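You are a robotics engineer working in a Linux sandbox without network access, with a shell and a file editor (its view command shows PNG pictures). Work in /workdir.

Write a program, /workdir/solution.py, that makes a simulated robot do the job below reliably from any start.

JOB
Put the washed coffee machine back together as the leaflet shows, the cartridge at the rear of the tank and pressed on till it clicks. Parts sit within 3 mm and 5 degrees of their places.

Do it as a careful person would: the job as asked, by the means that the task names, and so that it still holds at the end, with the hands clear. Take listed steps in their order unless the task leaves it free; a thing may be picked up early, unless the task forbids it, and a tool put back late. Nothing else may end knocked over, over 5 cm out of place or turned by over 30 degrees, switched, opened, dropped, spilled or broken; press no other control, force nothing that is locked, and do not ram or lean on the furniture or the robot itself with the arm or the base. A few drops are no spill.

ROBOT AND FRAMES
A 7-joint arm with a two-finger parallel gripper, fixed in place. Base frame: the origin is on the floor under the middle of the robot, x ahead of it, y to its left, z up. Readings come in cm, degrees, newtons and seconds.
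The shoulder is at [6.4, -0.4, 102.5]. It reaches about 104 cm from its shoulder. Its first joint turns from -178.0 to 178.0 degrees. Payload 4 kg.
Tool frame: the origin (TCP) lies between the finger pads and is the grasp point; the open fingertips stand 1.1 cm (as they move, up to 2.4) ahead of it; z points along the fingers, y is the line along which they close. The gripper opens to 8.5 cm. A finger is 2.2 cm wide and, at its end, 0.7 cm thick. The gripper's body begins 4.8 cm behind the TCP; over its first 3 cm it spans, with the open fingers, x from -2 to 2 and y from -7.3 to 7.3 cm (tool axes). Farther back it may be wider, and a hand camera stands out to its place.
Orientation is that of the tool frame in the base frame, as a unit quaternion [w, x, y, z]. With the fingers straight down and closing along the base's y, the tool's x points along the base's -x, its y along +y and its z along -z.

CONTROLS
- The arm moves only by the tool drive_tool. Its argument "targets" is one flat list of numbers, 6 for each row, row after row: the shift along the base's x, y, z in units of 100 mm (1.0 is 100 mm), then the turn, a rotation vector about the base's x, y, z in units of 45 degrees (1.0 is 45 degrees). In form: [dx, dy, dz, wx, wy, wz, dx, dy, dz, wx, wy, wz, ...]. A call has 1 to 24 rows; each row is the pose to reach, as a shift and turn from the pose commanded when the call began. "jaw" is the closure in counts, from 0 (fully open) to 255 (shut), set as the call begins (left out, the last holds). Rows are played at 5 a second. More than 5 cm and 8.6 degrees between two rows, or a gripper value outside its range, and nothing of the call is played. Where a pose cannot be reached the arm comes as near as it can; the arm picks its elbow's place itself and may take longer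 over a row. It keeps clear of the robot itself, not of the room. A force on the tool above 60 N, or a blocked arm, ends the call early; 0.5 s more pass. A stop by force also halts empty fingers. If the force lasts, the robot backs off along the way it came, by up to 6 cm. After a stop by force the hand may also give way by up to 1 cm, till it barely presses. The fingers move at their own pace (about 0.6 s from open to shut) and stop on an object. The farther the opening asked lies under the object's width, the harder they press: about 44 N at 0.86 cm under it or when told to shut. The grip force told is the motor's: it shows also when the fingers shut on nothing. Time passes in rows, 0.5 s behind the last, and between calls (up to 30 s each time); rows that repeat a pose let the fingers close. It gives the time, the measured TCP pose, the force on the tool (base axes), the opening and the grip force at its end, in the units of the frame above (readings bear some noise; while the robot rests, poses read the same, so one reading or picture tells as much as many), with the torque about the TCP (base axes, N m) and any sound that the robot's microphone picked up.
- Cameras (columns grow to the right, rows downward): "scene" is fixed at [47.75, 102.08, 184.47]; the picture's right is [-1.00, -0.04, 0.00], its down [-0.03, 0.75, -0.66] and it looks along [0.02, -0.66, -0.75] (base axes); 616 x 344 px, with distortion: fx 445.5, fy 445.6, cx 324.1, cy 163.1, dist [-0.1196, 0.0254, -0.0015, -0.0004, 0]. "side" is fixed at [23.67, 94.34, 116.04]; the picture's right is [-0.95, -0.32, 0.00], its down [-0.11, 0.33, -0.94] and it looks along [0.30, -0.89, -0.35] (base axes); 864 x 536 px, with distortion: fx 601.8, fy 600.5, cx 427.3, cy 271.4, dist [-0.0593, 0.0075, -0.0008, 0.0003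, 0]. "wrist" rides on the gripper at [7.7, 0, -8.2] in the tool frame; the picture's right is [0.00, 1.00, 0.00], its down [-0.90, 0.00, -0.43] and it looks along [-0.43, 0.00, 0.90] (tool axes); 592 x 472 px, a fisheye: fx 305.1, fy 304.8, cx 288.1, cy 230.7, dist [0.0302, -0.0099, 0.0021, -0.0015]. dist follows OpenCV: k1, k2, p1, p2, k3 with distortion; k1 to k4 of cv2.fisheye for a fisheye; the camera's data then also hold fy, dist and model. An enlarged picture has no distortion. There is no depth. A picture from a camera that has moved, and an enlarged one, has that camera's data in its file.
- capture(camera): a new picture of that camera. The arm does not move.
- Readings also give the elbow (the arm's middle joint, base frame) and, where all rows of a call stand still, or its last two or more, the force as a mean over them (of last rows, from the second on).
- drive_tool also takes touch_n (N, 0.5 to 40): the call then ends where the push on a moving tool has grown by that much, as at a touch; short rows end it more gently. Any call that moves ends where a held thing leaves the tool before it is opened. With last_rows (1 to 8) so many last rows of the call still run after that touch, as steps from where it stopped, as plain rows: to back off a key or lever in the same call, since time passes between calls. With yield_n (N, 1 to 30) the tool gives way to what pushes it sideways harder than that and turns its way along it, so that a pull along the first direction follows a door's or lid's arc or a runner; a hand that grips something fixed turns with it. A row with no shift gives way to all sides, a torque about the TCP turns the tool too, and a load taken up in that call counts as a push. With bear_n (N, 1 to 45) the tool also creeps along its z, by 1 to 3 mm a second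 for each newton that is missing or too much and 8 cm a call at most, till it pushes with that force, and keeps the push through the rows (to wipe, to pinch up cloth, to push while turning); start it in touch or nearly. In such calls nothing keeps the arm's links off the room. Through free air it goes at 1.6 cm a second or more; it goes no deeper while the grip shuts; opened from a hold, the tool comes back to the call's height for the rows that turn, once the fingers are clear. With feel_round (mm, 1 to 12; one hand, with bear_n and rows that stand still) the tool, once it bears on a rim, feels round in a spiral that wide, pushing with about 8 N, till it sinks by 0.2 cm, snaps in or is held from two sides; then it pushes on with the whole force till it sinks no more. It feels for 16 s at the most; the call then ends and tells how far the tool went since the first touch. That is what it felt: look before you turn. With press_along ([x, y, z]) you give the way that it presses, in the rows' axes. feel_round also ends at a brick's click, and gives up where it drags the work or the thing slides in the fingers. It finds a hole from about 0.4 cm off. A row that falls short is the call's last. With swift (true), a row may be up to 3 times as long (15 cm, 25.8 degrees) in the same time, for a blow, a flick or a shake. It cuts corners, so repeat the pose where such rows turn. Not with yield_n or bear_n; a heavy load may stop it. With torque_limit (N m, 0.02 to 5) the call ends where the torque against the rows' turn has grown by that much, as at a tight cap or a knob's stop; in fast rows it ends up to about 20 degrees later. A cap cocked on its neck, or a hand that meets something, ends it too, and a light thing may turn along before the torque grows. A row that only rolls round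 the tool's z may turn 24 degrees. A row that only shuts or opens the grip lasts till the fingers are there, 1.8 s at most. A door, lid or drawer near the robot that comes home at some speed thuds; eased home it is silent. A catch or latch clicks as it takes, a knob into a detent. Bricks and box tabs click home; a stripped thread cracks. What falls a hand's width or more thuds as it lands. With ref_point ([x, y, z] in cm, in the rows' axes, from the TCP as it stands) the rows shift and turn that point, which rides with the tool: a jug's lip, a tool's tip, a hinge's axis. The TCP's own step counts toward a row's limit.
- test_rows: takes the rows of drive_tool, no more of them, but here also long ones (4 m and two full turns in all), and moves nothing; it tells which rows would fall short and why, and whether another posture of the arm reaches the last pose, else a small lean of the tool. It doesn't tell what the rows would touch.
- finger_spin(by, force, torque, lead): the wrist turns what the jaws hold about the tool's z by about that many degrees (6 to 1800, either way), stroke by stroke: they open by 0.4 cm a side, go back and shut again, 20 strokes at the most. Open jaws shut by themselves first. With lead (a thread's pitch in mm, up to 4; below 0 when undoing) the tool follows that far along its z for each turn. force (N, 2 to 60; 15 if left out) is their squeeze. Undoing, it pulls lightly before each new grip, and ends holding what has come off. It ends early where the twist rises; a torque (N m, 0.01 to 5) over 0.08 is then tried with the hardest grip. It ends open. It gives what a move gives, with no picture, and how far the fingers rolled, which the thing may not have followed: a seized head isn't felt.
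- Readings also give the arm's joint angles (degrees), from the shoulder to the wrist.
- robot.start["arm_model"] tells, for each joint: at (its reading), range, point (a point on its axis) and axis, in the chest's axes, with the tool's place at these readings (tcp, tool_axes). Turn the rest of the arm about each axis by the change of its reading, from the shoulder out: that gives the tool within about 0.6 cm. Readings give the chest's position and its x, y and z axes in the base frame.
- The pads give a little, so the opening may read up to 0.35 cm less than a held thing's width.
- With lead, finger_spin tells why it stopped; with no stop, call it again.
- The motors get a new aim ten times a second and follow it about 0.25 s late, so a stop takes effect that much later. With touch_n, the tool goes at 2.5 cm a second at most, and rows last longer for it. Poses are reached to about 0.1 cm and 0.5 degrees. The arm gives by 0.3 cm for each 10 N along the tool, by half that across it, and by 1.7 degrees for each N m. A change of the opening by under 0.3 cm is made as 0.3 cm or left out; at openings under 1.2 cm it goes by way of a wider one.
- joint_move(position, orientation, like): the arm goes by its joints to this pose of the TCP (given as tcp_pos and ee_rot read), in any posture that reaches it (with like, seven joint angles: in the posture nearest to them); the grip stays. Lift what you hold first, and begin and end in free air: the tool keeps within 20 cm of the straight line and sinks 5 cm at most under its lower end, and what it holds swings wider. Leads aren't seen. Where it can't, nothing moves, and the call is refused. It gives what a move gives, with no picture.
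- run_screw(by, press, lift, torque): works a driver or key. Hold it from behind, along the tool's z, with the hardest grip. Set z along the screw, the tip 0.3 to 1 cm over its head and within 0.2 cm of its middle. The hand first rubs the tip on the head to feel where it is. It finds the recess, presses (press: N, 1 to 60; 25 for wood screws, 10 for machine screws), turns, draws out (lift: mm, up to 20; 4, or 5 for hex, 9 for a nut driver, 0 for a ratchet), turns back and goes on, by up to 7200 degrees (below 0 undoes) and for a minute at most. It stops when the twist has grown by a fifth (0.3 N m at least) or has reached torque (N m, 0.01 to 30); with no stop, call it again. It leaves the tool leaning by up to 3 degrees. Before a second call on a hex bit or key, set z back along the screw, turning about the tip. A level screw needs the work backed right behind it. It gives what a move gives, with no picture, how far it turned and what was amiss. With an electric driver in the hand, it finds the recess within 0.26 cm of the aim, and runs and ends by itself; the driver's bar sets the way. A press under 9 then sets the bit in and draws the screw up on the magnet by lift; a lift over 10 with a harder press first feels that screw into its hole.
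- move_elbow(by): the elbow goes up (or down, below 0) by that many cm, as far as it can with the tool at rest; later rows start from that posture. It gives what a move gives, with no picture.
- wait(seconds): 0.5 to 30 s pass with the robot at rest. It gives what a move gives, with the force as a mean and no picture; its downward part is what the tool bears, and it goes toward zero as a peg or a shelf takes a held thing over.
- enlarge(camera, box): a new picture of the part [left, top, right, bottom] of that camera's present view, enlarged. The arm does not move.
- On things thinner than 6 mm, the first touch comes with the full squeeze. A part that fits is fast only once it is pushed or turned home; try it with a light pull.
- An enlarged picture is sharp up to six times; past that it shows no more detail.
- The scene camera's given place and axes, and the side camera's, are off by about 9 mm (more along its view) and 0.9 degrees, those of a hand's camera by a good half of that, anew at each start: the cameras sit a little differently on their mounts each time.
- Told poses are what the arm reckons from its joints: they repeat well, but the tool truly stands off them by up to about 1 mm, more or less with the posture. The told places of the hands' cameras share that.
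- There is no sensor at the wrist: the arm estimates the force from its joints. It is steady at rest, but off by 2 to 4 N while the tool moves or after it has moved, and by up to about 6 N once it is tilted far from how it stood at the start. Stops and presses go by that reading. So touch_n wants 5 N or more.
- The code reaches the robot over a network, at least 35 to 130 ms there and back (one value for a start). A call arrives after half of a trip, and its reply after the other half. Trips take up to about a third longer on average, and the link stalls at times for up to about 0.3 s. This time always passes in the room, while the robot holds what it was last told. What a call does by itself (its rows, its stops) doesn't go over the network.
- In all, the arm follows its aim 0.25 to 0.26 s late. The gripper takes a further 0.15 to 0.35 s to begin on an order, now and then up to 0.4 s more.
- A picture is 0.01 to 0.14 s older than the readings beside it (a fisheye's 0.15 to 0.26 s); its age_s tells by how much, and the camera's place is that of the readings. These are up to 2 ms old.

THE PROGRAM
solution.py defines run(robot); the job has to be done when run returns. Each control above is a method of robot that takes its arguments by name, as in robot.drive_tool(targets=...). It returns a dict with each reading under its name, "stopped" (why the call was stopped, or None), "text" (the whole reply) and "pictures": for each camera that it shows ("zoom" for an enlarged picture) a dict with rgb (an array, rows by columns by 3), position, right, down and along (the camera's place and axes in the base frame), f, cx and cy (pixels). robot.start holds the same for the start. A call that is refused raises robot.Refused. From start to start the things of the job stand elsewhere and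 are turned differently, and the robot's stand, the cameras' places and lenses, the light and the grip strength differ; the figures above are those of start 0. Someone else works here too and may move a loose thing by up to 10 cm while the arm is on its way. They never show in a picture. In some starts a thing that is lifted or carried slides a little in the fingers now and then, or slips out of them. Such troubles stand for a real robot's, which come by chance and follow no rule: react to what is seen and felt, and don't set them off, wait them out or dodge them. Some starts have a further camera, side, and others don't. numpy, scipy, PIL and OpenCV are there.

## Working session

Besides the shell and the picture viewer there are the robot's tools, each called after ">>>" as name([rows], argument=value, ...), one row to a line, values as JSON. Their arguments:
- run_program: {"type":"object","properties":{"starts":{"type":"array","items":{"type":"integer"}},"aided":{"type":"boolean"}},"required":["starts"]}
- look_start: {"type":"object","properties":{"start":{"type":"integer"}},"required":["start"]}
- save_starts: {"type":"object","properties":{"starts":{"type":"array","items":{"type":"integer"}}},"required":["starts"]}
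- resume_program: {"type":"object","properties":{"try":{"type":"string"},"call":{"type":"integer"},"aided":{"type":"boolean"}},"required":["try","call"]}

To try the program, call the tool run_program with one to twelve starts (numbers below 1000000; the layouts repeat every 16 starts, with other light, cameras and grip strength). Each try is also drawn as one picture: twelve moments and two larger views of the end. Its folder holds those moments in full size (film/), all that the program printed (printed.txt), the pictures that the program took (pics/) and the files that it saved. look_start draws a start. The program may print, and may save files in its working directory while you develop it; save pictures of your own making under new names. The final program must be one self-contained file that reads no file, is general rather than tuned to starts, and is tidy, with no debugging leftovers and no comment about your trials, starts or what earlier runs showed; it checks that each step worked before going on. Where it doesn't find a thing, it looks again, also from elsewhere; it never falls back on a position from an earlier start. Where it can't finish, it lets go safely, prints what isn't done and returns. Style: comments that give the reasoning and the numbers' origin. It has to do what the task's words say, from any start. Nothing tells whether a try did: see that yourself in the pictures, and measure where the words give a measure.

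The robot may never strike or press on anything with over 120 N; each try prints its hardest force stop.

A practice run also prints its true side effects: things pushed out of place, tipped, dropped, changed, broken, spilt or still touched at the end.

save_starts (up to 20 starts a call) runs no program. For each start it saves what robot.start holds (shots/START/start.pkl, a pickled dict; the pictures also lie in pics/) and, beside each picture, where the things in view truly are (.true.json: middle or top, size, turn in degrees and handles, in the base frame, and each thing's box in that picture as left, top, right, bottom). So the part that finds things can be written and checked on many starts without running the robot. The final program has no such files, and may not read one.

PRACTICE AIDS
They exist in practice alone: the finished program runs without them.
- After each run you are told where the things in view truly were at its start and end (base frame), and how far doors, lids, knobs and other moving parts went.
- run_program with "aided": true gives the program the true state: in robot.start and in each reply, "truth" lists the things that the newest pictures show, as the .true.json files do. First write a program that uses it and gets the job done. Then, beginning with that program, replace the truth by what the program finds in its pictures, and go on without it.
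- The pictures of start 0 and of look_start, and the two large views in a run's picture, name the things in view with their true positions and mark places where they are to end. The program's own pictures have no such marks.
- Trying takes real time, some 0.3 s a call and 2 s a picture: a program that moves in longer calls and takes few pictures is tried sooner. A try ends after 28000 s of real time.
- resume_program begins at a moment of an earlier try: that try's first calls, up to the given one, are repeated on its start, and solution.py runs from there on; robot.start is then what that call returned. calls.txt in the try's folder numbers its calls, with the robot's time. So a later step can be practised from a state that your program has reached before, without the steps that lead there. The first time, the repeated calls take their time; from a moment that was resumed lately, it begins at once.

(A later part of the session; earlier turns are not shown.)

```bash
cd /workdir && W=200 ./lg 025_start1043 440 580 'fit |view|> |joint' | grep -vE "drive [0-9]+ (\{'touch_n': 12.0\} )?\[" | head -110
```

```text
[ 444 822.3] . drive 12 {'touch_n': 7.0} [45.66 9.2 78.39] F [ 1. 0.9 -1.4] w 1.76 q [-24 50 -2 134 79 -49 6] 
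[ 446 825.1] . drive 10 {'touch_n': 7.0} [46.56 10.9 76.8 ] F [ 1.5 0.2 -1.2] w 1.76 q [-21 53 -3 134 72 -49 9] 
[ 447 827.1] . drive 5 {'jaw': 255} [46.56 10.9 76.8 ] F [ 1.48 0.26 -1.24] w 0.81 q [-21 53 -3 134 72 -49 9] 
[ 449 828.5] < refit_held True scoop: d[-0.08 -0.03 0.18] yaw -0.8 tilt 89.9/90 (0.0s)
[ 449 828.5] < take scoop: d[-0.08 -0.03 0.18] yaw -0.8 tilt 89.9/90; machine: d[ 0.05 -0.07 0.15] yaw 0.1 tilt 0.0/0 (6.3s)
[ 449 828.5] < next_step block[40f0.5 c1.1] block[0 c0.0] machine[0f2.0 c2.7] grips [0.03 0.19 3.88]a0w0.8/c0.0 [0. 0. 8.25]a-90w1.8/c0.7 (1.8s)
[ 457 848.3] < refit_held True scoop: d[-0.04 0.17 0.14] yaw -0.4 tilt 0.3/1 (0.0s)
[ 457 848.3] < line_up None scoop: d[-0.04 0.17 0.14] yaw -0.4 tilt 0.3/1; machine: d[ 0.05 -0.07 0.15] yaw 0.1 tilt 0.0/0 (0.1s)
[ 459 853.0] . drive 14 {'touch_n': 7.0} [33.76 31.16 81.29] F [-0.3 1. -1.3] w 0.81 q [64 54 -1 82 24 80 24] 
[ 460 855.4] . drive 9 {'touch_n': 7.0} [33.77 31.24 80.85] F [-0.5 0.5 -0.8] w 0.81 q [64 54 -1 82 24 79 25] 
[ 460 855.4] < lower 0 (0.0s)
[ 461 857.3] . drive 5 {'jaw': 126} [33.77 31.24 80.85] F [-0.46 0.48 -0.79] w 4.32 q [64 54 -1 82 24 79 25] 
[ 463 859.7] < put scoop: d[-0.04 0.16 0.12] yaw 0.3 tilt 11.1/11; machine: d[ 0.05 -0.07 0.15] yaw 0.1 tilt 0.0/0 (3.9s)
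[ 463 859.7] < next_step block[11 c0.0] machine[0f2.0 c2.7] grips [0. 0. 8.25]a-90w1.8/c0.7 (0.3s)
[ 466 866.8] . drive 5 {'jaw': 99} [33.92 26.44 91.01] F [-0.73 0.38 -1.44] w 5.24 q [ 39 16 3 118 -14 40 -20] 
[ 471 871.7] . drive 12 {'touch_n': 7.0} [33.89 26.89 87.5 ] F [-0.3 0. -1.8] w 5.24 q [ 38 20 1 120 -16 33 -19] 
[ 473 874.4] . drive 10 {'touch_n': 7.0} [34.03 27.48 84.96] F [-0.9 -0.7 -0.6] w 5.24 q [ 38 24 0 122 -18 28 -17] 
[ 474 876.3] . drive 5 {'jaw': 237} [34.03 27.48 85.01] F [-0.96 -0.49 -0.39] w 1.79 q [ 38 24 0 121 -18 28 -17] 
[ 475 878.7] . drive 7 {'touch_n': 20} [34.07 27.43 89.07] F [ 0. 0.1 -1.7] w 1.79 q [ 39 18 2 118 -15 36 -20] 
[ 476 878.7] < refit_held True scoop: d[-0.05 -0.05 0.08] yaw 0.3 tilt 10.9/11 (0.1s)
[ 476 878.7] < take scoop: d[-0.05 -0.05 0.08] yaw 0.3 tilt 10.9/11; machine: d[ 0.05 -0.07 0.15] yaw 0.1 tilt 0.0/0 (1.6s)
[ 476 878.7] < next_step machine[1f2.0 c2.7] grips [0.02 0.03 8.2 ]a-90w1.8/c0.0 (0.1s)
[ 486 901.1] < refit_held True scoop: d[ 0.09 -0.04 0.16] yaw 1.0 tilt 0.2/0 (0.1s)
[ 486 901.1] < line_up None scoop: d[ 0.09 -0.04 0.16] yaw 1.0 tilt 0.2/0; machine: d[0.07 0.03 0.15] yaw 0.3 tilt 0.0/0 (0.6s)
[ 488 905.0] . drive 8 {'touch_n': 7.0} [64.27 27.07 89.91] F [-1.2 -1.1 -1.6] w 1.79 q [ 25 53 0 50 0 77 -67] 
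[ 489 907.4] . drive 9 {'touch_n': 7.0} [64.21 27.09 89.45] F [ 0.1 -1.8 -0.5] w 1.79 q [ 25 53 0 51 0 76 -66] 
[ 489 907.4] < lower 0 (0.0s)
[ 490 909.1] . drive 5 {'jaw': 180} [64.15 27.18 89.46] F [-0.94 -0.38 -0.86] w 2.48 q [ 25 53 0 51 0 76 -66] 
[ 491 910.9] < put scoop: d[ 0.12 0.02 -4.15] yaw 0.3 tilt 0.0/0; machine: d[0.07 0.03 0.15] yaw 0.3 tilt 0.0/0 (6.3s)
[ 492 910.9] < settle 0.7983773731802627 scoop: d[ 0.02 -0.04 0.25] yaw -0.1 tilt 0.6/0 (0.0s)
[ 492 910.9] < measure (np.float64(0.7983773731802627), np.True_) scoop: d[ 0.02 -0.04 0.25] yaw -0.1 tilt 0.6/0 (0.1s)
[ 492 910.9] < sits True scoop: d[ 0.02 -0.04 0.25] yaw -0.1 tilt 0.6/0 (0.1s)
[ 496 920.8] . drive 5 {'jaw': 0} [48.25 12.27 97.52] F [ 0.26 0.38 -1.89] w 8.52 q [ -8 15 1 118 -54 47 -83] 
[ 498 923.8] < tell_ends None outlet arm: d[-0.03 -0.07 0.15] yaw 0.4 tilt 0.0/0 (0.9s)
[ 498 923.8] < next_step t[30 c0.3] machine[30 c0.6] grips [7.15 0. 1.31]a90w2.2/c0.3 (0.1s)
[ 502 937.4] . drive 5 {'jaw': 159} [49.66 24.22 94.22] F [ 1.31 -0.96 -2.02] w 3.16 q [46 30 -2 94 36 60 72] 
[ 508 946.7] . drive 12 {'touch_n': 7.0} [50.95 23.13 79.7 ] F [ 0.5 0.3 -2. ] w 3.16 q [ 47 44 3 102 45 41 58] 
[ 510 949.4] . drive 10 {'touch_n': 7.0} [51.84 22.37 77.57] F [ 1.2 0.3 -0.3] w 3.16 q [ 46 47 4 102 47 38 57] 
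[ 511 951.5] . drive 5 {'jaw': 225} [51.85 22.41 77.64] F [ 1.11 0.93 -0.6 ] w 2.2 q [ 46 47 4 102 47 38 57] 
[ 513 952.9] < refit_held True outlet arm: d[-0.06 0.09 0.14] yaw 0.4 tilt 0.1/0 (0.0s)
[ 513 952.9] < take outlet arm: d[-0.06 0.09 0.14] yaw 0.4 tilt 0.1/0; machine: d[ 0.02 -0.01 0.15] yaw 0.4 tilt 0.0/0 (3.1s)
[ 513 952.9] < next_step machine[30 c0.6] grips [7.11 0.01 1.38]a90w2.2/c0.0 (0.0s)
[ 521 963.2] < refit_held True outlet arm: d[-0.14 0.06 0.17] yaw 0.1 tilt 0.2/0 (0.0s)
[ 521 963.2] < settle 0 pipe: d[-0.16 -0.03 0.15] yaw 0.0 tilt 0.1/0 (0.1s)
[ 521 963.2] < settle 0.6126822994613497 basket lid: d[-0.25 0.41 0.18] yaw 0.0 tilt 0.3/1 (0.3s)
[ 521 963.2] < line_up None outlet arm: d[-0.14 0.06 0.17] yaw 0.1 tilt 0.2/0; pipe: d[-0.16 -0.03 0.15] yaw 0.0 tilt 0.1/0 (2.7s)
[ 523 969.5] . drive 9 {'touch_n': 7.0} [ 67.16 31.47 100.12] F [ 0.2 -0.8 -2. ] w 2.2 q [39 51 -3 42 31 82 97] 
[ 524 972.1] . drive 9 {'touch_n': 7.0} [67.19 31.23 99.48] F [ 0.6 -0.3 0. ] w 2.2 q [39 52 -2 43 31 82 96] 
[ 524 972.1] < lower 0 (0.0s)
[ 525 974.0] . drive 5 {'jaw': 168} [67.2 31.24 99.32] F [ 0.94 -0.31 -2.08] w 2.89 q [39 52 -2 43 32 81 96] 
[ 526 975.8] < put outlet arm: d[-0.08 0.15 -2.35] yaw 1.3 tilt 0.0/0; machine: d[-0.04 -0.1 0.15] yaw 0.4 tilt 0.0/0 (5.0s)
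[ 527 975.8] < settle 0.8137356286746329 outlet arm: d[-0.16 0.09 0.15] yaw -0.4 tilt 0.9/1 (0.1s)
[ 527 975.8] < measure (np.float64(0.8137356286746329), np.True_) outlet arm: d[-0.16 0.09 0.15] yaw -0.4 tilt 0.9/1 (0.1s)
[ 529 983.8] . drive 5 {'jaw': 0} [ 60.07 27.67 113.84] F [ 0.57 -0.06 -1.63] w 8.52 q [30 26 1 59 4 75 1] 
[ 538 994.7] < settle 0.5841238260815415 pipe: d[0.08 0.27 0.14] yaw 0.0 tilt 3.5/0 (0.2s)
[ 538 994.7] < settle 0 basket lid: d[-0.32 0.52 0.18] yaw 0.0 tilt 0.3/1 (0.8s)
[ 538 994.7] < settle 0.7694707182370882 outlet arm: d[-0.07 0.04 0.12] yaw -0.4 tilt 1.1/1 (0.1s)
[ 538 994.7] < measure (np.float64(0.7694707182370882), np.False_) outlet arm: d[-0.07 0.04 0.12] yaw -0.4 tilt 1.1/1 (0.3s)
[ 538 994.7] < sits False outlet arm: d[-0.07 0.04 0.12] yaw -0.4 tilt 1.1/1 (10.2s)
[ 538 994.7] PRINT The outlet arm doesn't sit well and is set right.
[ 538 994.7] < next_step machine[39 c0.4] machine[40 c0.6] grips [8.04 0. 0.47]a-90w2.2/c0.0 (0.1s)
[ 540 1013.3] . drive 5 {'jaw': 171} [ 66.35 32.05 100.62] F [ 0.11 0.45 -3.14] w 2.76 q [ 46 51 4 47 37 80 -90] 
[ 545 1018.3] . drive 6 {'touch_n': 7.0} [ 66.67 31.91 100.25] F [ 0.5 -0.5 -2.5] w 2.76 q [ 46 52 4 46 37 80 -89] 
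[ 547 1021.2] . drive 11 {'touch_n': 7.0} [68.18 30.53 97.97] F [ 1.6 -1.2 -2.4] w 2.76 q [ 41 53 0 46 36 78 -88] 
[ 548 1023.2] . drive 5 {'jaw': 225} [68.18 30.53 97.99] F [ 1.58 -1.29 -2.47] w 2.2 q [ 41 53 0 46 36 78 -88] 
[ 549 1025.0] . drive 5 {'touch_n': 20} [ 68.18 30.57 100.47] F [ 1.8 0. -4.1] w 2.2 q [ 41 52 0 43 36 81 -86] 
[ 550 1025.0] < refit_held True outlet arm: d[ 0.34 -0.19 -0.25] yaw 0.2 tilt 5.6/1 (0.0s)
[ 550 1025.0] < take outlet arm: d[ 0.34 -0.19 -0.25] yaw 0.2 tilt 5.6/1; machine: d[-0. 0. 0.15] yaw 0.5 tilt 0.0/0 (2.7s)
[ 550 1025.0] < next_step machine[41 c0.6] grips [ 8.07 -0.07 0.56]a-91w2.2/c0.0 (0.0s)
[ 555 1029.2] < refit_held True outlet arm: d[ 0.38 -0.23 -0.18] yaw 0.9 tilt 0.4/5 (0.0s)
[ 555 1029.2] < settle 0 pipe: d[0.69 0.42 0.14] yaw 0.0 tilt 3.5/0 (0.0s)
[ 555 1029.2] < settle 0.7257718601754758 basket lid: d[-0.11 0.19 0.18] yaw 0.0 tilt 0.7/1 (0.1s)
[ 555 1029.2] < line_up None outlet arm: d[ 0.38 -0.23 -0.18] yaw 0.9 tilt 0.4/5; pipe: d[0.69 0.42 0.14] yaw 0.0 tilt 3.5/0 (1.9s)
[ 557 1032.4] < refit_held True outlet arm: d[ 0.31 -0.27 -0.12] yaw 0.6 tilt 0.2/5 (0.0s)
[ 557 1032.4] < settle 0 pipe: d[0.72 0.54 0.14] yaw 0.0 tilt 3.5/0 (0.0s)
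[ 557 1032.4] < settle 0.7143700857614758 basket lid: d[-0.14 0.18 0.18] yaw 0.0 tilt 0.6/1 (0.0s)
[ 557 1032.4] < line_up None outlet arm: d[ 0.31 -0.27 -0.12] yaw 0.6 tilt 0.2/5; pipe: d[0.72 0.54 0.14] yaw 0.0 tilt 3.5/0 (1.9s)
[ 559 1038.0] . drive 10 {'touch_n': 7.0} [68.17 31.31 99.4 ] F [ 0.7 -1.1 2.1] w 2.2 q [ 45 56 4 40 38 84 -94] 
[ 560 1040.4] . drive 9 {'touch_n': 7.0} [68.1 31.05 98.62] F [1.5 0.1 4.4] w 2.2 q [ 44 55 2 44 40 81 -96] 
[ 560 1040.4] < lower 0 (0.0s)
[ 561 1042.6] . drive 5 {'jaw': 168} [68.11 31.04 98.64] F [ 0.53 -0.51 -4.24] w 2.83 q [ 44 55 2 44 40 81 -96] 
[ 562 1044.3] < put outlet arm: d[ 0.33 -0.23 -2.55] yaw -0.1 tilt 0.0/5; machine: d[ 0.34 -0.12 0.15] yaw -2.3 tilt 0.0/0 (6.1s)
[ 563 1044.3] < settle 0.7552546995475529 outlet arm: d[ 1.07 -0.24 -0.79] yaw -0.2 tilt 1.5/28 (0.1s)
[ 563 1044.3] < measure (np.float64(0.7552546995475529), np.False_) outlet arm: d[ 1.07 -0.24 -0.79] yaw -0.2 tilt 1.5/28 (0.1s)
[ 564 1045.8] PRINT HEARD 564 thud None
[ 566 1053.5] . drive 5 {'jaw': 0} [ 60.68 27.97 113.8 ] F [ 0.98 0.16 -2.38] w 8.52 q [28 27 -2 58 6 75 0] 
[ 575 1064.3] < settle 0 pipe: d[0.1 0.27 0.14] yaw 0.0 tilt 3.5/0 (0.2s)
[ 575 1064.3] < settle 0.6430310733506803 basket lid: d[-0.05 0.02 0.18] yaw 0.0 tilt 1.6/1 (0.8s)
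[ 575 1064.3] < settle 0 outlet arm: d[-4.55 -1.36 12.71] yaw -66.4 tilt 1.5/100 (0.6s)
[ 575 1064.3] < measure (0, np.False_) outlet arm: d[-4.55 -1.36 12.71] yaw -66.4 tilt 1.5/100 (1.6s)
[ 575 1064.3] <! sits Trouble('the outlet arm is not in its seat')
[ 575 1064.3] PRINT Trying again: the outlet arm is not in its seat.
[ 578 1078.5] < find_in_holder False machine: d[ 0. -0.09 0.15] yaw 0.5 tilt 0.0/0 (0.0s)
[ 578 1078.5] < find False machine: d[ 0. -0.09 0.15] yaw 0.5 tilt 0.0/0 (1.6s)
```

```bash
cd /workdir; ls; wc -l src/*.py; cat dv; cat lg; cat mocks
```

```text
base.py
build.py
dev
dump.py
dv
dvd
dvn
explore1.py
explore2.py
explore3.py
explore4.py
explore5.py
lg
mocks
mont.py
pics
runs
shots
solution.py
src
start0
tmp
   241 src/a_geometry.py
   245 src/b_parts.py
   480 src/c_vision.py
   220 src/d_arm.py
   174 src/e_scene.py
   249 src/f_plan.py
   468 src/g_look.py
   433 src/h_job.py
  2510 total
#!/bin/sh
cd /workdir && python3 build.py dev/truthpose.py dev/spy.py
#!/bin/sh
# lg RUN FROM TO [pattern to drop] : log lines between these calls
awk -v a=$2 -v b=$3 '{n=substr($0,2,4)+0; if (n>=a && n<=b) print}' /workdir/runs/$1/log.txt | grep -Ev "${4:-^$}" | sed 's/stopped in row \([0-9]*\): the force on the tool changed.*/TOUCH@\1/; s/  */ /g' | cut -c1-${W:-190}
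#!/bin/sh
# mocks FROM TO : kinematic mock on these seeds (>=100 shuffled), summary in tmp/mocks.txt
cd /workdir; python3 build.py dev/truthpose.py dev/spy.py >/dev/null; cp solution.py tmp/sol_mock.py
seq $1 $2 | SOL=/workdir/tmp/sol_mock.py OMP_NUM_THREADS=1 xargs -P 2 -I{} sh -c 'python3 dev/mock.py {} 2>&1 | grep -vE "^\[[0-9]+\] *$|cpu|together again" | sort | uniq -c | sort -k2 | cut -c1-150 | tail -5 | sed "s/^/{}: /"; grep -q "Trying\|Stopping\|Trace" tmp/mock{}/log.txt || rm -f tmp/mock{}/shots.pkl' > tmp/mocks.txt
```

```bash
cd /workdir; cat src/h_job.py
```

```text
from g_look import *


# ----------------------------------------------------------------------------------------
# The job.
# ----------------------------------------------------------------------------------------
# The force reading is off by up to 4 N in motion, so a touch counts from this much (N) on.
TOUCH = 7.0
# Steps of a quarter centimetre (cm a row): the arm runs on by one and a quarter after a touch, 10 N.
CREEP = 0.25
# A part waits this far (cm) over the rim of its seat while the camera lines it up.
HOVER = 1.2
# The job allows 0.3 cm and 5 degrees; this leaves room for the camera's error.
WITHIN = (0.21, 3.7)


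class Job(Lookout):
    def __init__(self, robot):
        super().__init__(robot)
        self.surveyed = self.reviewed = self.clicked = False
        # For each part in the machine that has been checked: whether it sits well.
        self.checked = {}
        # How often each part has missed its seat, and how often it has been set right there.
        self.misses, self.mends = dict.fromkeys(ORDER, 0), dict.fromkeys(ORDER, 0)

    # ------------------------------------------------------------------ seats
    def in_machine(self, name):
        return self.scene.bases.get(name) == 'machine'

    def top(self, name):
        model, pose = self.scene.bodies([name])[0]
        return apply(pose, model.points[:, 2].max() * Z)

    def seat(self, name):
        """Where a part is to go: its place in the machine, moved as its carrier stands off its own."""
        poses, part = self.scene.poses, PARTS[name]
        pose = poses['machine'] @ part.seat
        if not self.in_machine(part.carrier):
            return pose
        carrier = PARTS[part.carrier]
        entry = apply(part.seat, part.rim * Z)
        origin = apply(poses[part.carrier] @ inv(carrier.seat), entry) if carrier.turns else apply(
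            poses[part.carrier], (0, 0, entry[2] - carrier.seat[2, 3]))
        towards = poses[part.carrier if carrier.turns else 'machine'][:3, 0]
        if name == 'outlet arm':
            towards = self.top('basket lid') - origin
        return shift(*origin[:2], pose[2, 3]) @ turn(Z, heading(towards))

    def target(self, name):
        """Where a part is to end: if it has the room, half way from its carrier's middle to its own
        place in the machine, so that the two parts' errors don't add up."""
        return line(self.seat(name), self.scene.poses['machine'] @ PARTS[name].seat, 3)[int(PARTS[name].loose)]

    def station_pose(self, name, station):
        if station.base == 'block':
            return self.scene.poses['block'] @ inv(station.planner.block) @ station.pose
        return self.seat(name) if station.base else station.pose

    def settle(self, name, views):
        """Measures where a seated part stands, within the play that its seat leaves it."""
        part = PARTS[name]
        seat = self.scene.poses['machine'] @ self.holders[name]['machine']
        far, lean, spin = part.play
        guess = refine(views, Guess([(part.model, seat)], [far, far, 0, lean, lean, spin * bool(part.turns)], seat),
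                       self.others(name), 0.3)
        moved = inv(seat) @ guess.pose
        if guess.support > SURE and np.all(np.abs(np.r_[moved[:3, 3], rotvec(moved)]) < 2 * guess.give + 0.1):
            self.scene.poses[name] = guess.pose
            return guess.support
        return 0

    def settle_under(self, name, views):
        for thing in filter(self.in_machine, (PARTS[name].carrier, PARTS[name].guide)):
            self.settle(thing, views)

    # ------------------------------------------------------------------ the part in the hand
    def pads(self):
        """The middle of where the pads press."""
        return self.arm.pose @ shift(0, 0, fingertip(self.arm.opening) - 0.6)

    def refit_held(self, view):
        """Corrects how the part sits in the hand. The pads centre it between them; it can only
        slide along them and swing about the line along which they close. The camera sees a slide
        towards itself poorly, so the part is taken to have stayed unless it clearly hasn't.
        Tells whether it is where it now seems, as far as the view can show."""
        (model, pose), pads, others = self.in_hand()[0], self.pads(), self.scene.bodies()
        best = Guess([(model, pose)], [0.03, 0.03, 0.03, 0.3, 0.5, 0.4], pads)
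        fit([view], [best], others, 0.1)
        if best.count < FEW:
            return True
        for drop, swing in itertools.product((0, 0.6), (0, -8, 8, -18, 18)):
            start = shift(0, 0, -drop) @ pads @ turn(Y, swing) @ inv(pads) @ pose
            guess = Guess([(model, start)], [0.2, 0.04, 0.2, 1, 3, 1.5], pads)
            fit([view], [guess], others, 0.35)
            if guess.support > best.support + 0.04:
                best = guess
            # A part that has missed its seat isn't where it seemed to be, so then all the starts are tried.
            if best.support > 0.65 and not self.misses[self.held]:
                break
        if best.support > 0.35:
            self.grip = inv(best.pose) @ self.arm.pose
        return best.support > 0.35

    # ------------------------------------------------------------------ taking
    def grasp(self, name):
        """Shuts the fingers on a part; returns the station that it is at."""
        arm, scene, model = self.arm, self.scene, PARTS[name].model
        station, pose, tool, width, grip = Planner(arm, scene, name).next_step(self.seat(name), name not in self.untold)
        aim = inv(scene.poses[name]) @ tool
        try:
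            self.travel(tool @ shift(0, 0, -station.approach), opened(width, station.gap), [name, 'machine'])
        except Trouble:
            scene.failed.append(tool)
            raise
        # It is looked at twice more on the way in, as it may be moved at any time.
        for back in (2.5, 0):
            middle = apply(scene.poses[name], model.middle)
            if self.refit(name, [self.view(middle, model.reach + 1.5)], 0.5) > 1.0:
                raise Trouble(f'the {name} has been moved')
            goal = scene.poses[name] @ aim
            beside = goal @ shift(0, 0, (inv(goal) @ arm.pose)[2, 3])
            rows = [*paced(line(arm.pose, beside, 2), 0.4), *paced(line(beside, goal @ shift(0, 0, -back), 2), 0.45)]
            arm.play(rows + rows[-1:], touch_n=TOUCH)
            short = -(inv(goal) @ arm.pose)[2, 3] - back
            if short > 0.3:
                arm.glide(goal @ shift(0, 0, -station.approach))
                raise self.bump(tool, f'the fingers met something {short:.1f} cm short of the {name}')
        arm.open_to(max(width - 1.2, 0))
        if not -0.45 < arm.opening - width < 0.35 or arm.opening < 0.08:
            felt = arm.opening
            self.let_go(width, station)
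            self.lose(name)
            scene.failed.append(tool)
            raise Trouble(f'the fingers shut to {felt:.1f} cm on the {name}, not to {width:.1f}')
        # The pads centre the part between them, but along them it stays where it was seen.
        miss = inv(goal) @ arm.pose
        self.grip, self.width = grip @ shift(miss[:3, 3] * [1, 0, 1]) @ turn(Y, rotvec(miss)[1]), arm.opening
        return station

    def take(self, name):
        arm, scene, model = self.arm, self.scene, PARTS[name].model
        if name in self.untold:
            self.tell_ends(name)
        try:
            station = self.grasp(name)
        except NoGrip:
            # A fresh look may show more room round it.
            self.lose(name)
            raise
        if station.base == 'block':
            self.holders[name]['block'] = inv(scene.poses['block']) @ scene.poses[name]
        self.held, start, perched = name, arm.pose, name in scene.perched
        scene.remove(name)
        # The heaviest part weighs a few newtons; a pull far over that means that it is caught.
        arm.glide(shift(0, 0, station.depth + HOVER) @ start, 1.0, **({'touch_n': 20} if station.base or perched else {}))
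        self.feel_held()
        if arm.stopped:
            arm.glide(start, 0.5, touch_n=BUMP)
            self.lost[name] = apply(self.in_hand()[0][1], model.middle)
            self.let_go(self.width, station)
            raise self.bump(start, f'the {name} is caught')
        self.refit_held(self.view(apply(self.in_hand()[0][1], model.middle), model.reach + 1))

    def let_go(self, width, station):
        """Opens the fingers and draws them back along their length."""
        self.arm.open_to(opened(width, station.gap) + 0.1)
        self.held = None
        self.arm.glide(self.arm.pose @ shift(0, 0, -station.approach), 1.0)

    # ------------------------------------------------------------------ putting
    def put(self, name, to_seat):
        """Brings the held part to its seat, or to the next place on its way there."""
        arm, scene, width = self.arm, self.scene, self.width
        station, pose, tool, _, _ = Planner(arm, scene, name, (self.grip, width)).next_step(self.seat(name), to_seat)
        fall = (pose - station.pose)[2, 3]
        likeness, roll = inv(station.pose) @ shift(0, 0, -fall) @ pose, inv(pose @ self.grip) @ tool

        def tool_at(height):
            return shift(0, 0, height) @ self.station_pose(name, station) @ likeness @ self.grip @ roll

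        hover = station.depth + HOVER
        if station.base:
            self.holders[name][station.base] = inv(scene.poses[station.base]) @ station.pose @ likeness
        try:
            self.travel(tool_at(hover), watch=[station.base or 'machine'])
        except Trouble:
            scene.failed.append(tool)
            raise
        for _ in range(3):
            self.line_up(name, station)
            miss = inv(tool_at(hover)) @ arm.pose
            far, angle = np.linalg.norm(miss[:3, 3]), np.linalg.norm(rotvec(miss))
            if far > 2 or angle > 12:
                raise Trouble(f'the {name} is {far:.1f} cm and {angle:.0f} degrees off its line')
            arm.glide(tool_at(hover), 0.5)
            if far < 0.3 and angle < 1.5:
                break
        clicks, pressed_on = arm.clicks, name == 'cartridge' and station.base == 'machine'
        left = self.lower(name, station, tool_at, fall)
        if left or (pressed_on and not self.press(clicks)):
            # A press that fails leaves the part askew in the fingers, so it counts as two misses.
            self.misses[name] += 1 if left else 2
            arm.glide(tool_at(hover), 1.0, touch_n=20)
            message = f'the {name} stops {left:.1f} cm short' if left else "the cartridge doesn't click"
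            if station.base == 'block':
                self.lose('block')
            raise Trouble(message) if station.base else self.bump(tool, message)
        self.held, scene.poses[name] = None, self.station_pose(name, station) @ likeness
        if station.base:
            self.holders[name][station.base] = inv(scene.poses[station.base]) @ scene.poses[name]
            scene.bases[name] = station.base
        if pressed_on:
            self.straighten()
        self.let_go(width, station)
        if station.tilts:
            self.lose(name)
        elif station.base != 'machine':
            model, pose = scene.bodies([name])[0]
            self.refit(name, [self.view(apply(pose, model.middle), model.reach + 2)])

    def line_up(self, name, station):
        """Measures the part in the hand and what it is to go into, in one picture."""
        model, pose = self.in_hand()[0]
        entry = apply(self.station_pose(name, station), station.depth * Z)
        view = self.view((entry + apply(pose, model.middle)) / 2, max(model.reach + 2, 7))
        if not self.refit_held(view) and station.base:
            self.misses[name] += 1
            raise Trouble(f"the {name} isn't seen where it was in the hand")
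        if station.base:
            self.refit(station.base, [view], 0.35)
        if station.base == 'machine':
            self.settle_under(name, [view])

    def lead(self, name, height):
        """How far aside a part goes, at that height over its seat, to fetch its guide."""
        seat = self.seat(name)
        if name == 'tank lid':
            # The pipe may lean by half a centimetre; the lid's hole takes it and sets it upright.
            return (self.top('pipe') - seat[:3, 3]) * [1, 1, 0] * np.interp(height, (1.0, 1.8), (0, 1))
        if name == 'outlet arm':
            # Once the socket is on the pipe, which gives by 0.2 cm, the nozzle seeks the lid's knob.
            miss = (apply(inv(seat), self.top('basket lid')) - NOZZLE)[0]
            return np.clip(miss, -0.2, 0.2) * seat[:3, 0] * np.interp(height, (0.7, 1.0), (1, 0))
        return 0

    def sink(self, name, station, tool_at, fall, aside):
        """Lowers the part till it touches, that far aside of its line."""
        arm, seating = self.arm, station.base == 'machine'
        near = fall + min(PARTS[name].rim / 2, 0.5)
        way = [shift(aside + (self.lead(name, height) if seating else 0)) @ tool_at(height)
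               for height in np.r_[np.arange((arm.pose - tool_at(0))[2, 3], near, -CREEP), near]]
        if arm.play(way, touch_n=TOUCH):
            # The last millimetres go slowly, and only as far past the seat as its height may be wrong:
            # a firm push would shake the parts under this one out of place.
            end = shift(aside) @ tool_at(fall or (-0.2 if seating else -0.5))
            end = self.target(name) @ inv(self.seat(name)) @ end if seating else end
            arm.play([*line(way[-1], end, 8), end], touch_n=TOUCH)

    def lower(self, name, station, tool_at, fall):
        """Lowers the part by feel, and seeks the way in where it stops on a rim. Returns how far
        short it stays, 0 if it is home."""
        arm, seating = self.arm, station.base == 'machine'
        # Home and stuck are told apart a good half of the way up the rim; the cartridge has its last 0.8 cm pressed.
        slack = 0.3 if fall else min(0.6 * PARTS[name].rim, 0.7) if seating else 1.0
        slack += 0.8 * (name == 'cartridge' and seating)
        for attempt in range(9 if fall > 1 else 3 if station.base else 1):
            if not attempt:
                self.sink(name, station, tool_at, fall, np.zeros(3))
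            elif fall > 1:
                # Feeling round would take the hand deeper than there is room, so spots on a spiral are tried.
                aside = 0.1 * np.sqrt(attempt) * radial(137.5 * attempt)
                arm.play([shift(0, 0, 0.6) @ arm.pose, shift(aside) @ tool_at(fall + left + 0.6)])
                self.sink(name, station, tool_at, fall, aside)
            else:
                arm.bear(9, feel_round=1 + 3 * attempt)
            self.feel_held()
            left = (arm.pose - tool_at(fall))[2, 3]
            if left < slack:
                return 0
        return left

    def press(self, clicks):
        """Presses the cartridge on, step by step up to the 45 N of the hardest push fit, till it
        clicks. Half way it feels round, as it may stand on the spigot's edge."""
        arm, top = self.arm, self.arm.pose[2, 3]
        for force in (12, 17, 22, 27, 33, 39, 45):
            # Sinking by twice the spigot's height, the hand can only be sliding down the handle.
            if arm.clicks > clicks or top - arm.pose[2, 3] > 1.7:
                break
            arm.bear(force, **({'feel_round': 4} if force == 33 else {}))
        arm.bear(5)
        self.clicked = arm.clicks > clicks
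        if not self.clicked:
            # The cartridge has stayed up, and the hand has slid down along it.
            self.grip = inv(shift(0, 0, top - arm.pose[2, 3]) @ self.in_hand()[0][1]) @ arm.pose
        return self.clicked

    def straighten(self):
        """The cartridge rocks on its spigot and stays as it is left, so its top is moved over its
        foot: by sight if the camera can tell, else by where the pads hold it."""
        arm, poses = self.arm, self.scene.poses
        for _ in range(4):
            if self.looks_steeply():
                self.settle('cartridge', [self.view(apply(poses['cartridge'], 7.5 * Z), 3.5)])
                top = self.top('cartridge')
            else:
                pose = arm.pose @ inv(self.grip)
                top = apply(pose, (inv(pose) @ self.pads())[2, 3] * Z)
            lean = (top - self.seat('cartridge')[:3, 3]) * [1, 1, 0]
            if np.linalg.norm(lean) < 0.15:
                break
            arm.glide(shift(-lean) @ arm.pose, 0.3, touch_n=BUMP)
            poses['cartridge'] = self.seat('cartridge')

    # ------------------------------------------------------------------ checking
    def measure(self, name, views):
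        """Fits a part in the machine both as seated and as lying anyhow; keeps the better pose.
        Returns its support and whether it is in its place."""
        part, scene = PARTS[name], self.scene
        support = self.settle(name, views)
        free = refine(views, self.guess(name), self.others(name), 0.5)
        # With more freedom a fit always does a little better, the more so the fewer edges it has.
        if free.support > max(support + 0.05 + 8 / (free.count + 10), SEEN):
            support, scene.poses[name] = free.support, free.pose
        far, angle = min((offset(part.model, scene.poses[name], self.target(name) @ likeness, part.turns)
                          for likeness in part.likenesses()), key=lambda off: off[1])
        # The nozzle goes half a centimetre into the lid's knob, unless it stands on the rim.
        if name == 'outlet arm' and (self.top('basket lid') - apply(scene.poses[name], NOZZLE))[2] < 0.25:
            return support, False
        # The pipe and the scoop lean in their sockets, which moves their middles by 0.2 cm.
        return support, far < WITHIN[0] + 0.2 * (name in ('pipe', 'scoop')) and angle < WITHIN[1]

    def sits(self, name):
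        """Whether a part sits well: by a look from where the hand is or, in doubt, from all round."""
        model, pose = self.scene.bodies([name])[0]
        views = [self.view(apply(pose, model.middle), model.reach + 2)]
        support, placed_well = self.measure(name, views)
        if not (placed_well and support > GOOD and self.looks_steeply() and self.edge_count(name, views) > FEW):
            views = self.look_round(apply(pose, model.middle + model.half * Z), 26, model.reach + 4, 3)
            self.refit('machine', views)
            self.settle_under(name, views)
            support, placed_well = self.measure(name, views)
        if support < SEEN:
            self.lose(name)
            raise Trouble(f'the {name} is not in its seat')
        return placed_well and (name != 'cartridge' or self.clicked)

    def review(self):
        """Looks the machine over from three sides, for parts that have come out of place."""
        views = self.look_round(apply(self.scene.poses['machine'], 13 * Z), 34, 17, 3)
        self.refit('machine', views)
        for name in filter(self.in_machine, ORDER):
            # A part that is mostly covered by now can't be judged again.
            if self.edge_count(name, views) > FEW * len(views):
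                support, self.checked[name] = self.measure(name, views)
                if support < SEEN:
                    self.lose(name)
        self.bumped = False

    # ------------------------------------------------------------------ the steps
    def step(self):
        """Does the next thing that is to be done; tells whether there was one."""
        if not self.surveyed:
            self.survey()
            self.surveyed = True
        self.find_lost()
        self.checked = {name: well for name, well in self.checked.items() if self.in_machine(name)}
        name = next((name for name in ORDER if name not in self.checked), None)
        if self.checked and (self.bumped or not (name or self.reviewed)):
            self.review()
            self.reviewed = not name
        elif self.held:
            # After two misses the part is set down and taken again, for a grip that is known exactly.
            again = self.misses[self.held] >= 2
            self.misses[self.held] *= not again
            self.put(self.held, to_seat=self.held == name and not again and name not in self.untold)
        elif name is None:
            return False
        elif not self.in_machine(name):
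            self.take(name)
        elif (well := self.sits(name)) or self.mends[name] >= 2:
            self.checked[name] = well
        else:
            self.mends[name] += 1
            print(f"The {name} doesn't sit well and is set right.")
            if name == 'cartridge' and self.clicked:
                station = self.grasp(name)
                self.straighten()
                self.let_go(self.width, station)
            else:
                self.take(name)
        return True

    def work(self):
        """Takes step after step. Each part is allowed thirty steps and eight troubles; having no grip counts as three."""
        troubles, steps = collections.Counter(), collections.Counter()
        while True:
            stage = len(self.checked)
            steps[stage] += 1
            if steps[stage] > 30 or troubles[stage] > 8:
                raise Trouble('trying again is of no use')
            try:
                if not self.step():
                    return
            except Missing:
                raise
            except Trouble as trouble:
                print(f'Trying again: {trouble}.')
                troubles[stage] += 3 if isinstance(trouble, NoGrip) else 1

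    def stand_down(self):
        """Sets down what is in the hand and lifts the hand clear."""
        arm = self.arm
        with contextlib.suppress(Trouble):
            if self.held:
                self.put(self.held, to_seat=False)
        with contextlib.suppress(Trouble):
            if self.held:
                # With no better place to be reached, it goes on whatever is under it.
                arm.glide(shift(0, 0, self.scene.height - arm.pose[2, 3]) @ arm.pose, 2 * CREEP, touch_n=TOUCH)
                arm.open_to(opened(self.width))
            arm.play(paced(arm.rise(arm.pose, 12)), touch_n=BUMP)


def run(robot):
    job = Job(robot)
    try:
        job.work()
    except Trouble as trouble:
        print(f'Stopping: {trouble}.')
        job.stand_down()
    open_steps = [name for name in ORDER if not job.checked.get(name)]
    print(f'Not done: {", ".join(open_steps)}.' if open_steps else 'The coffee machine is together again.')
```

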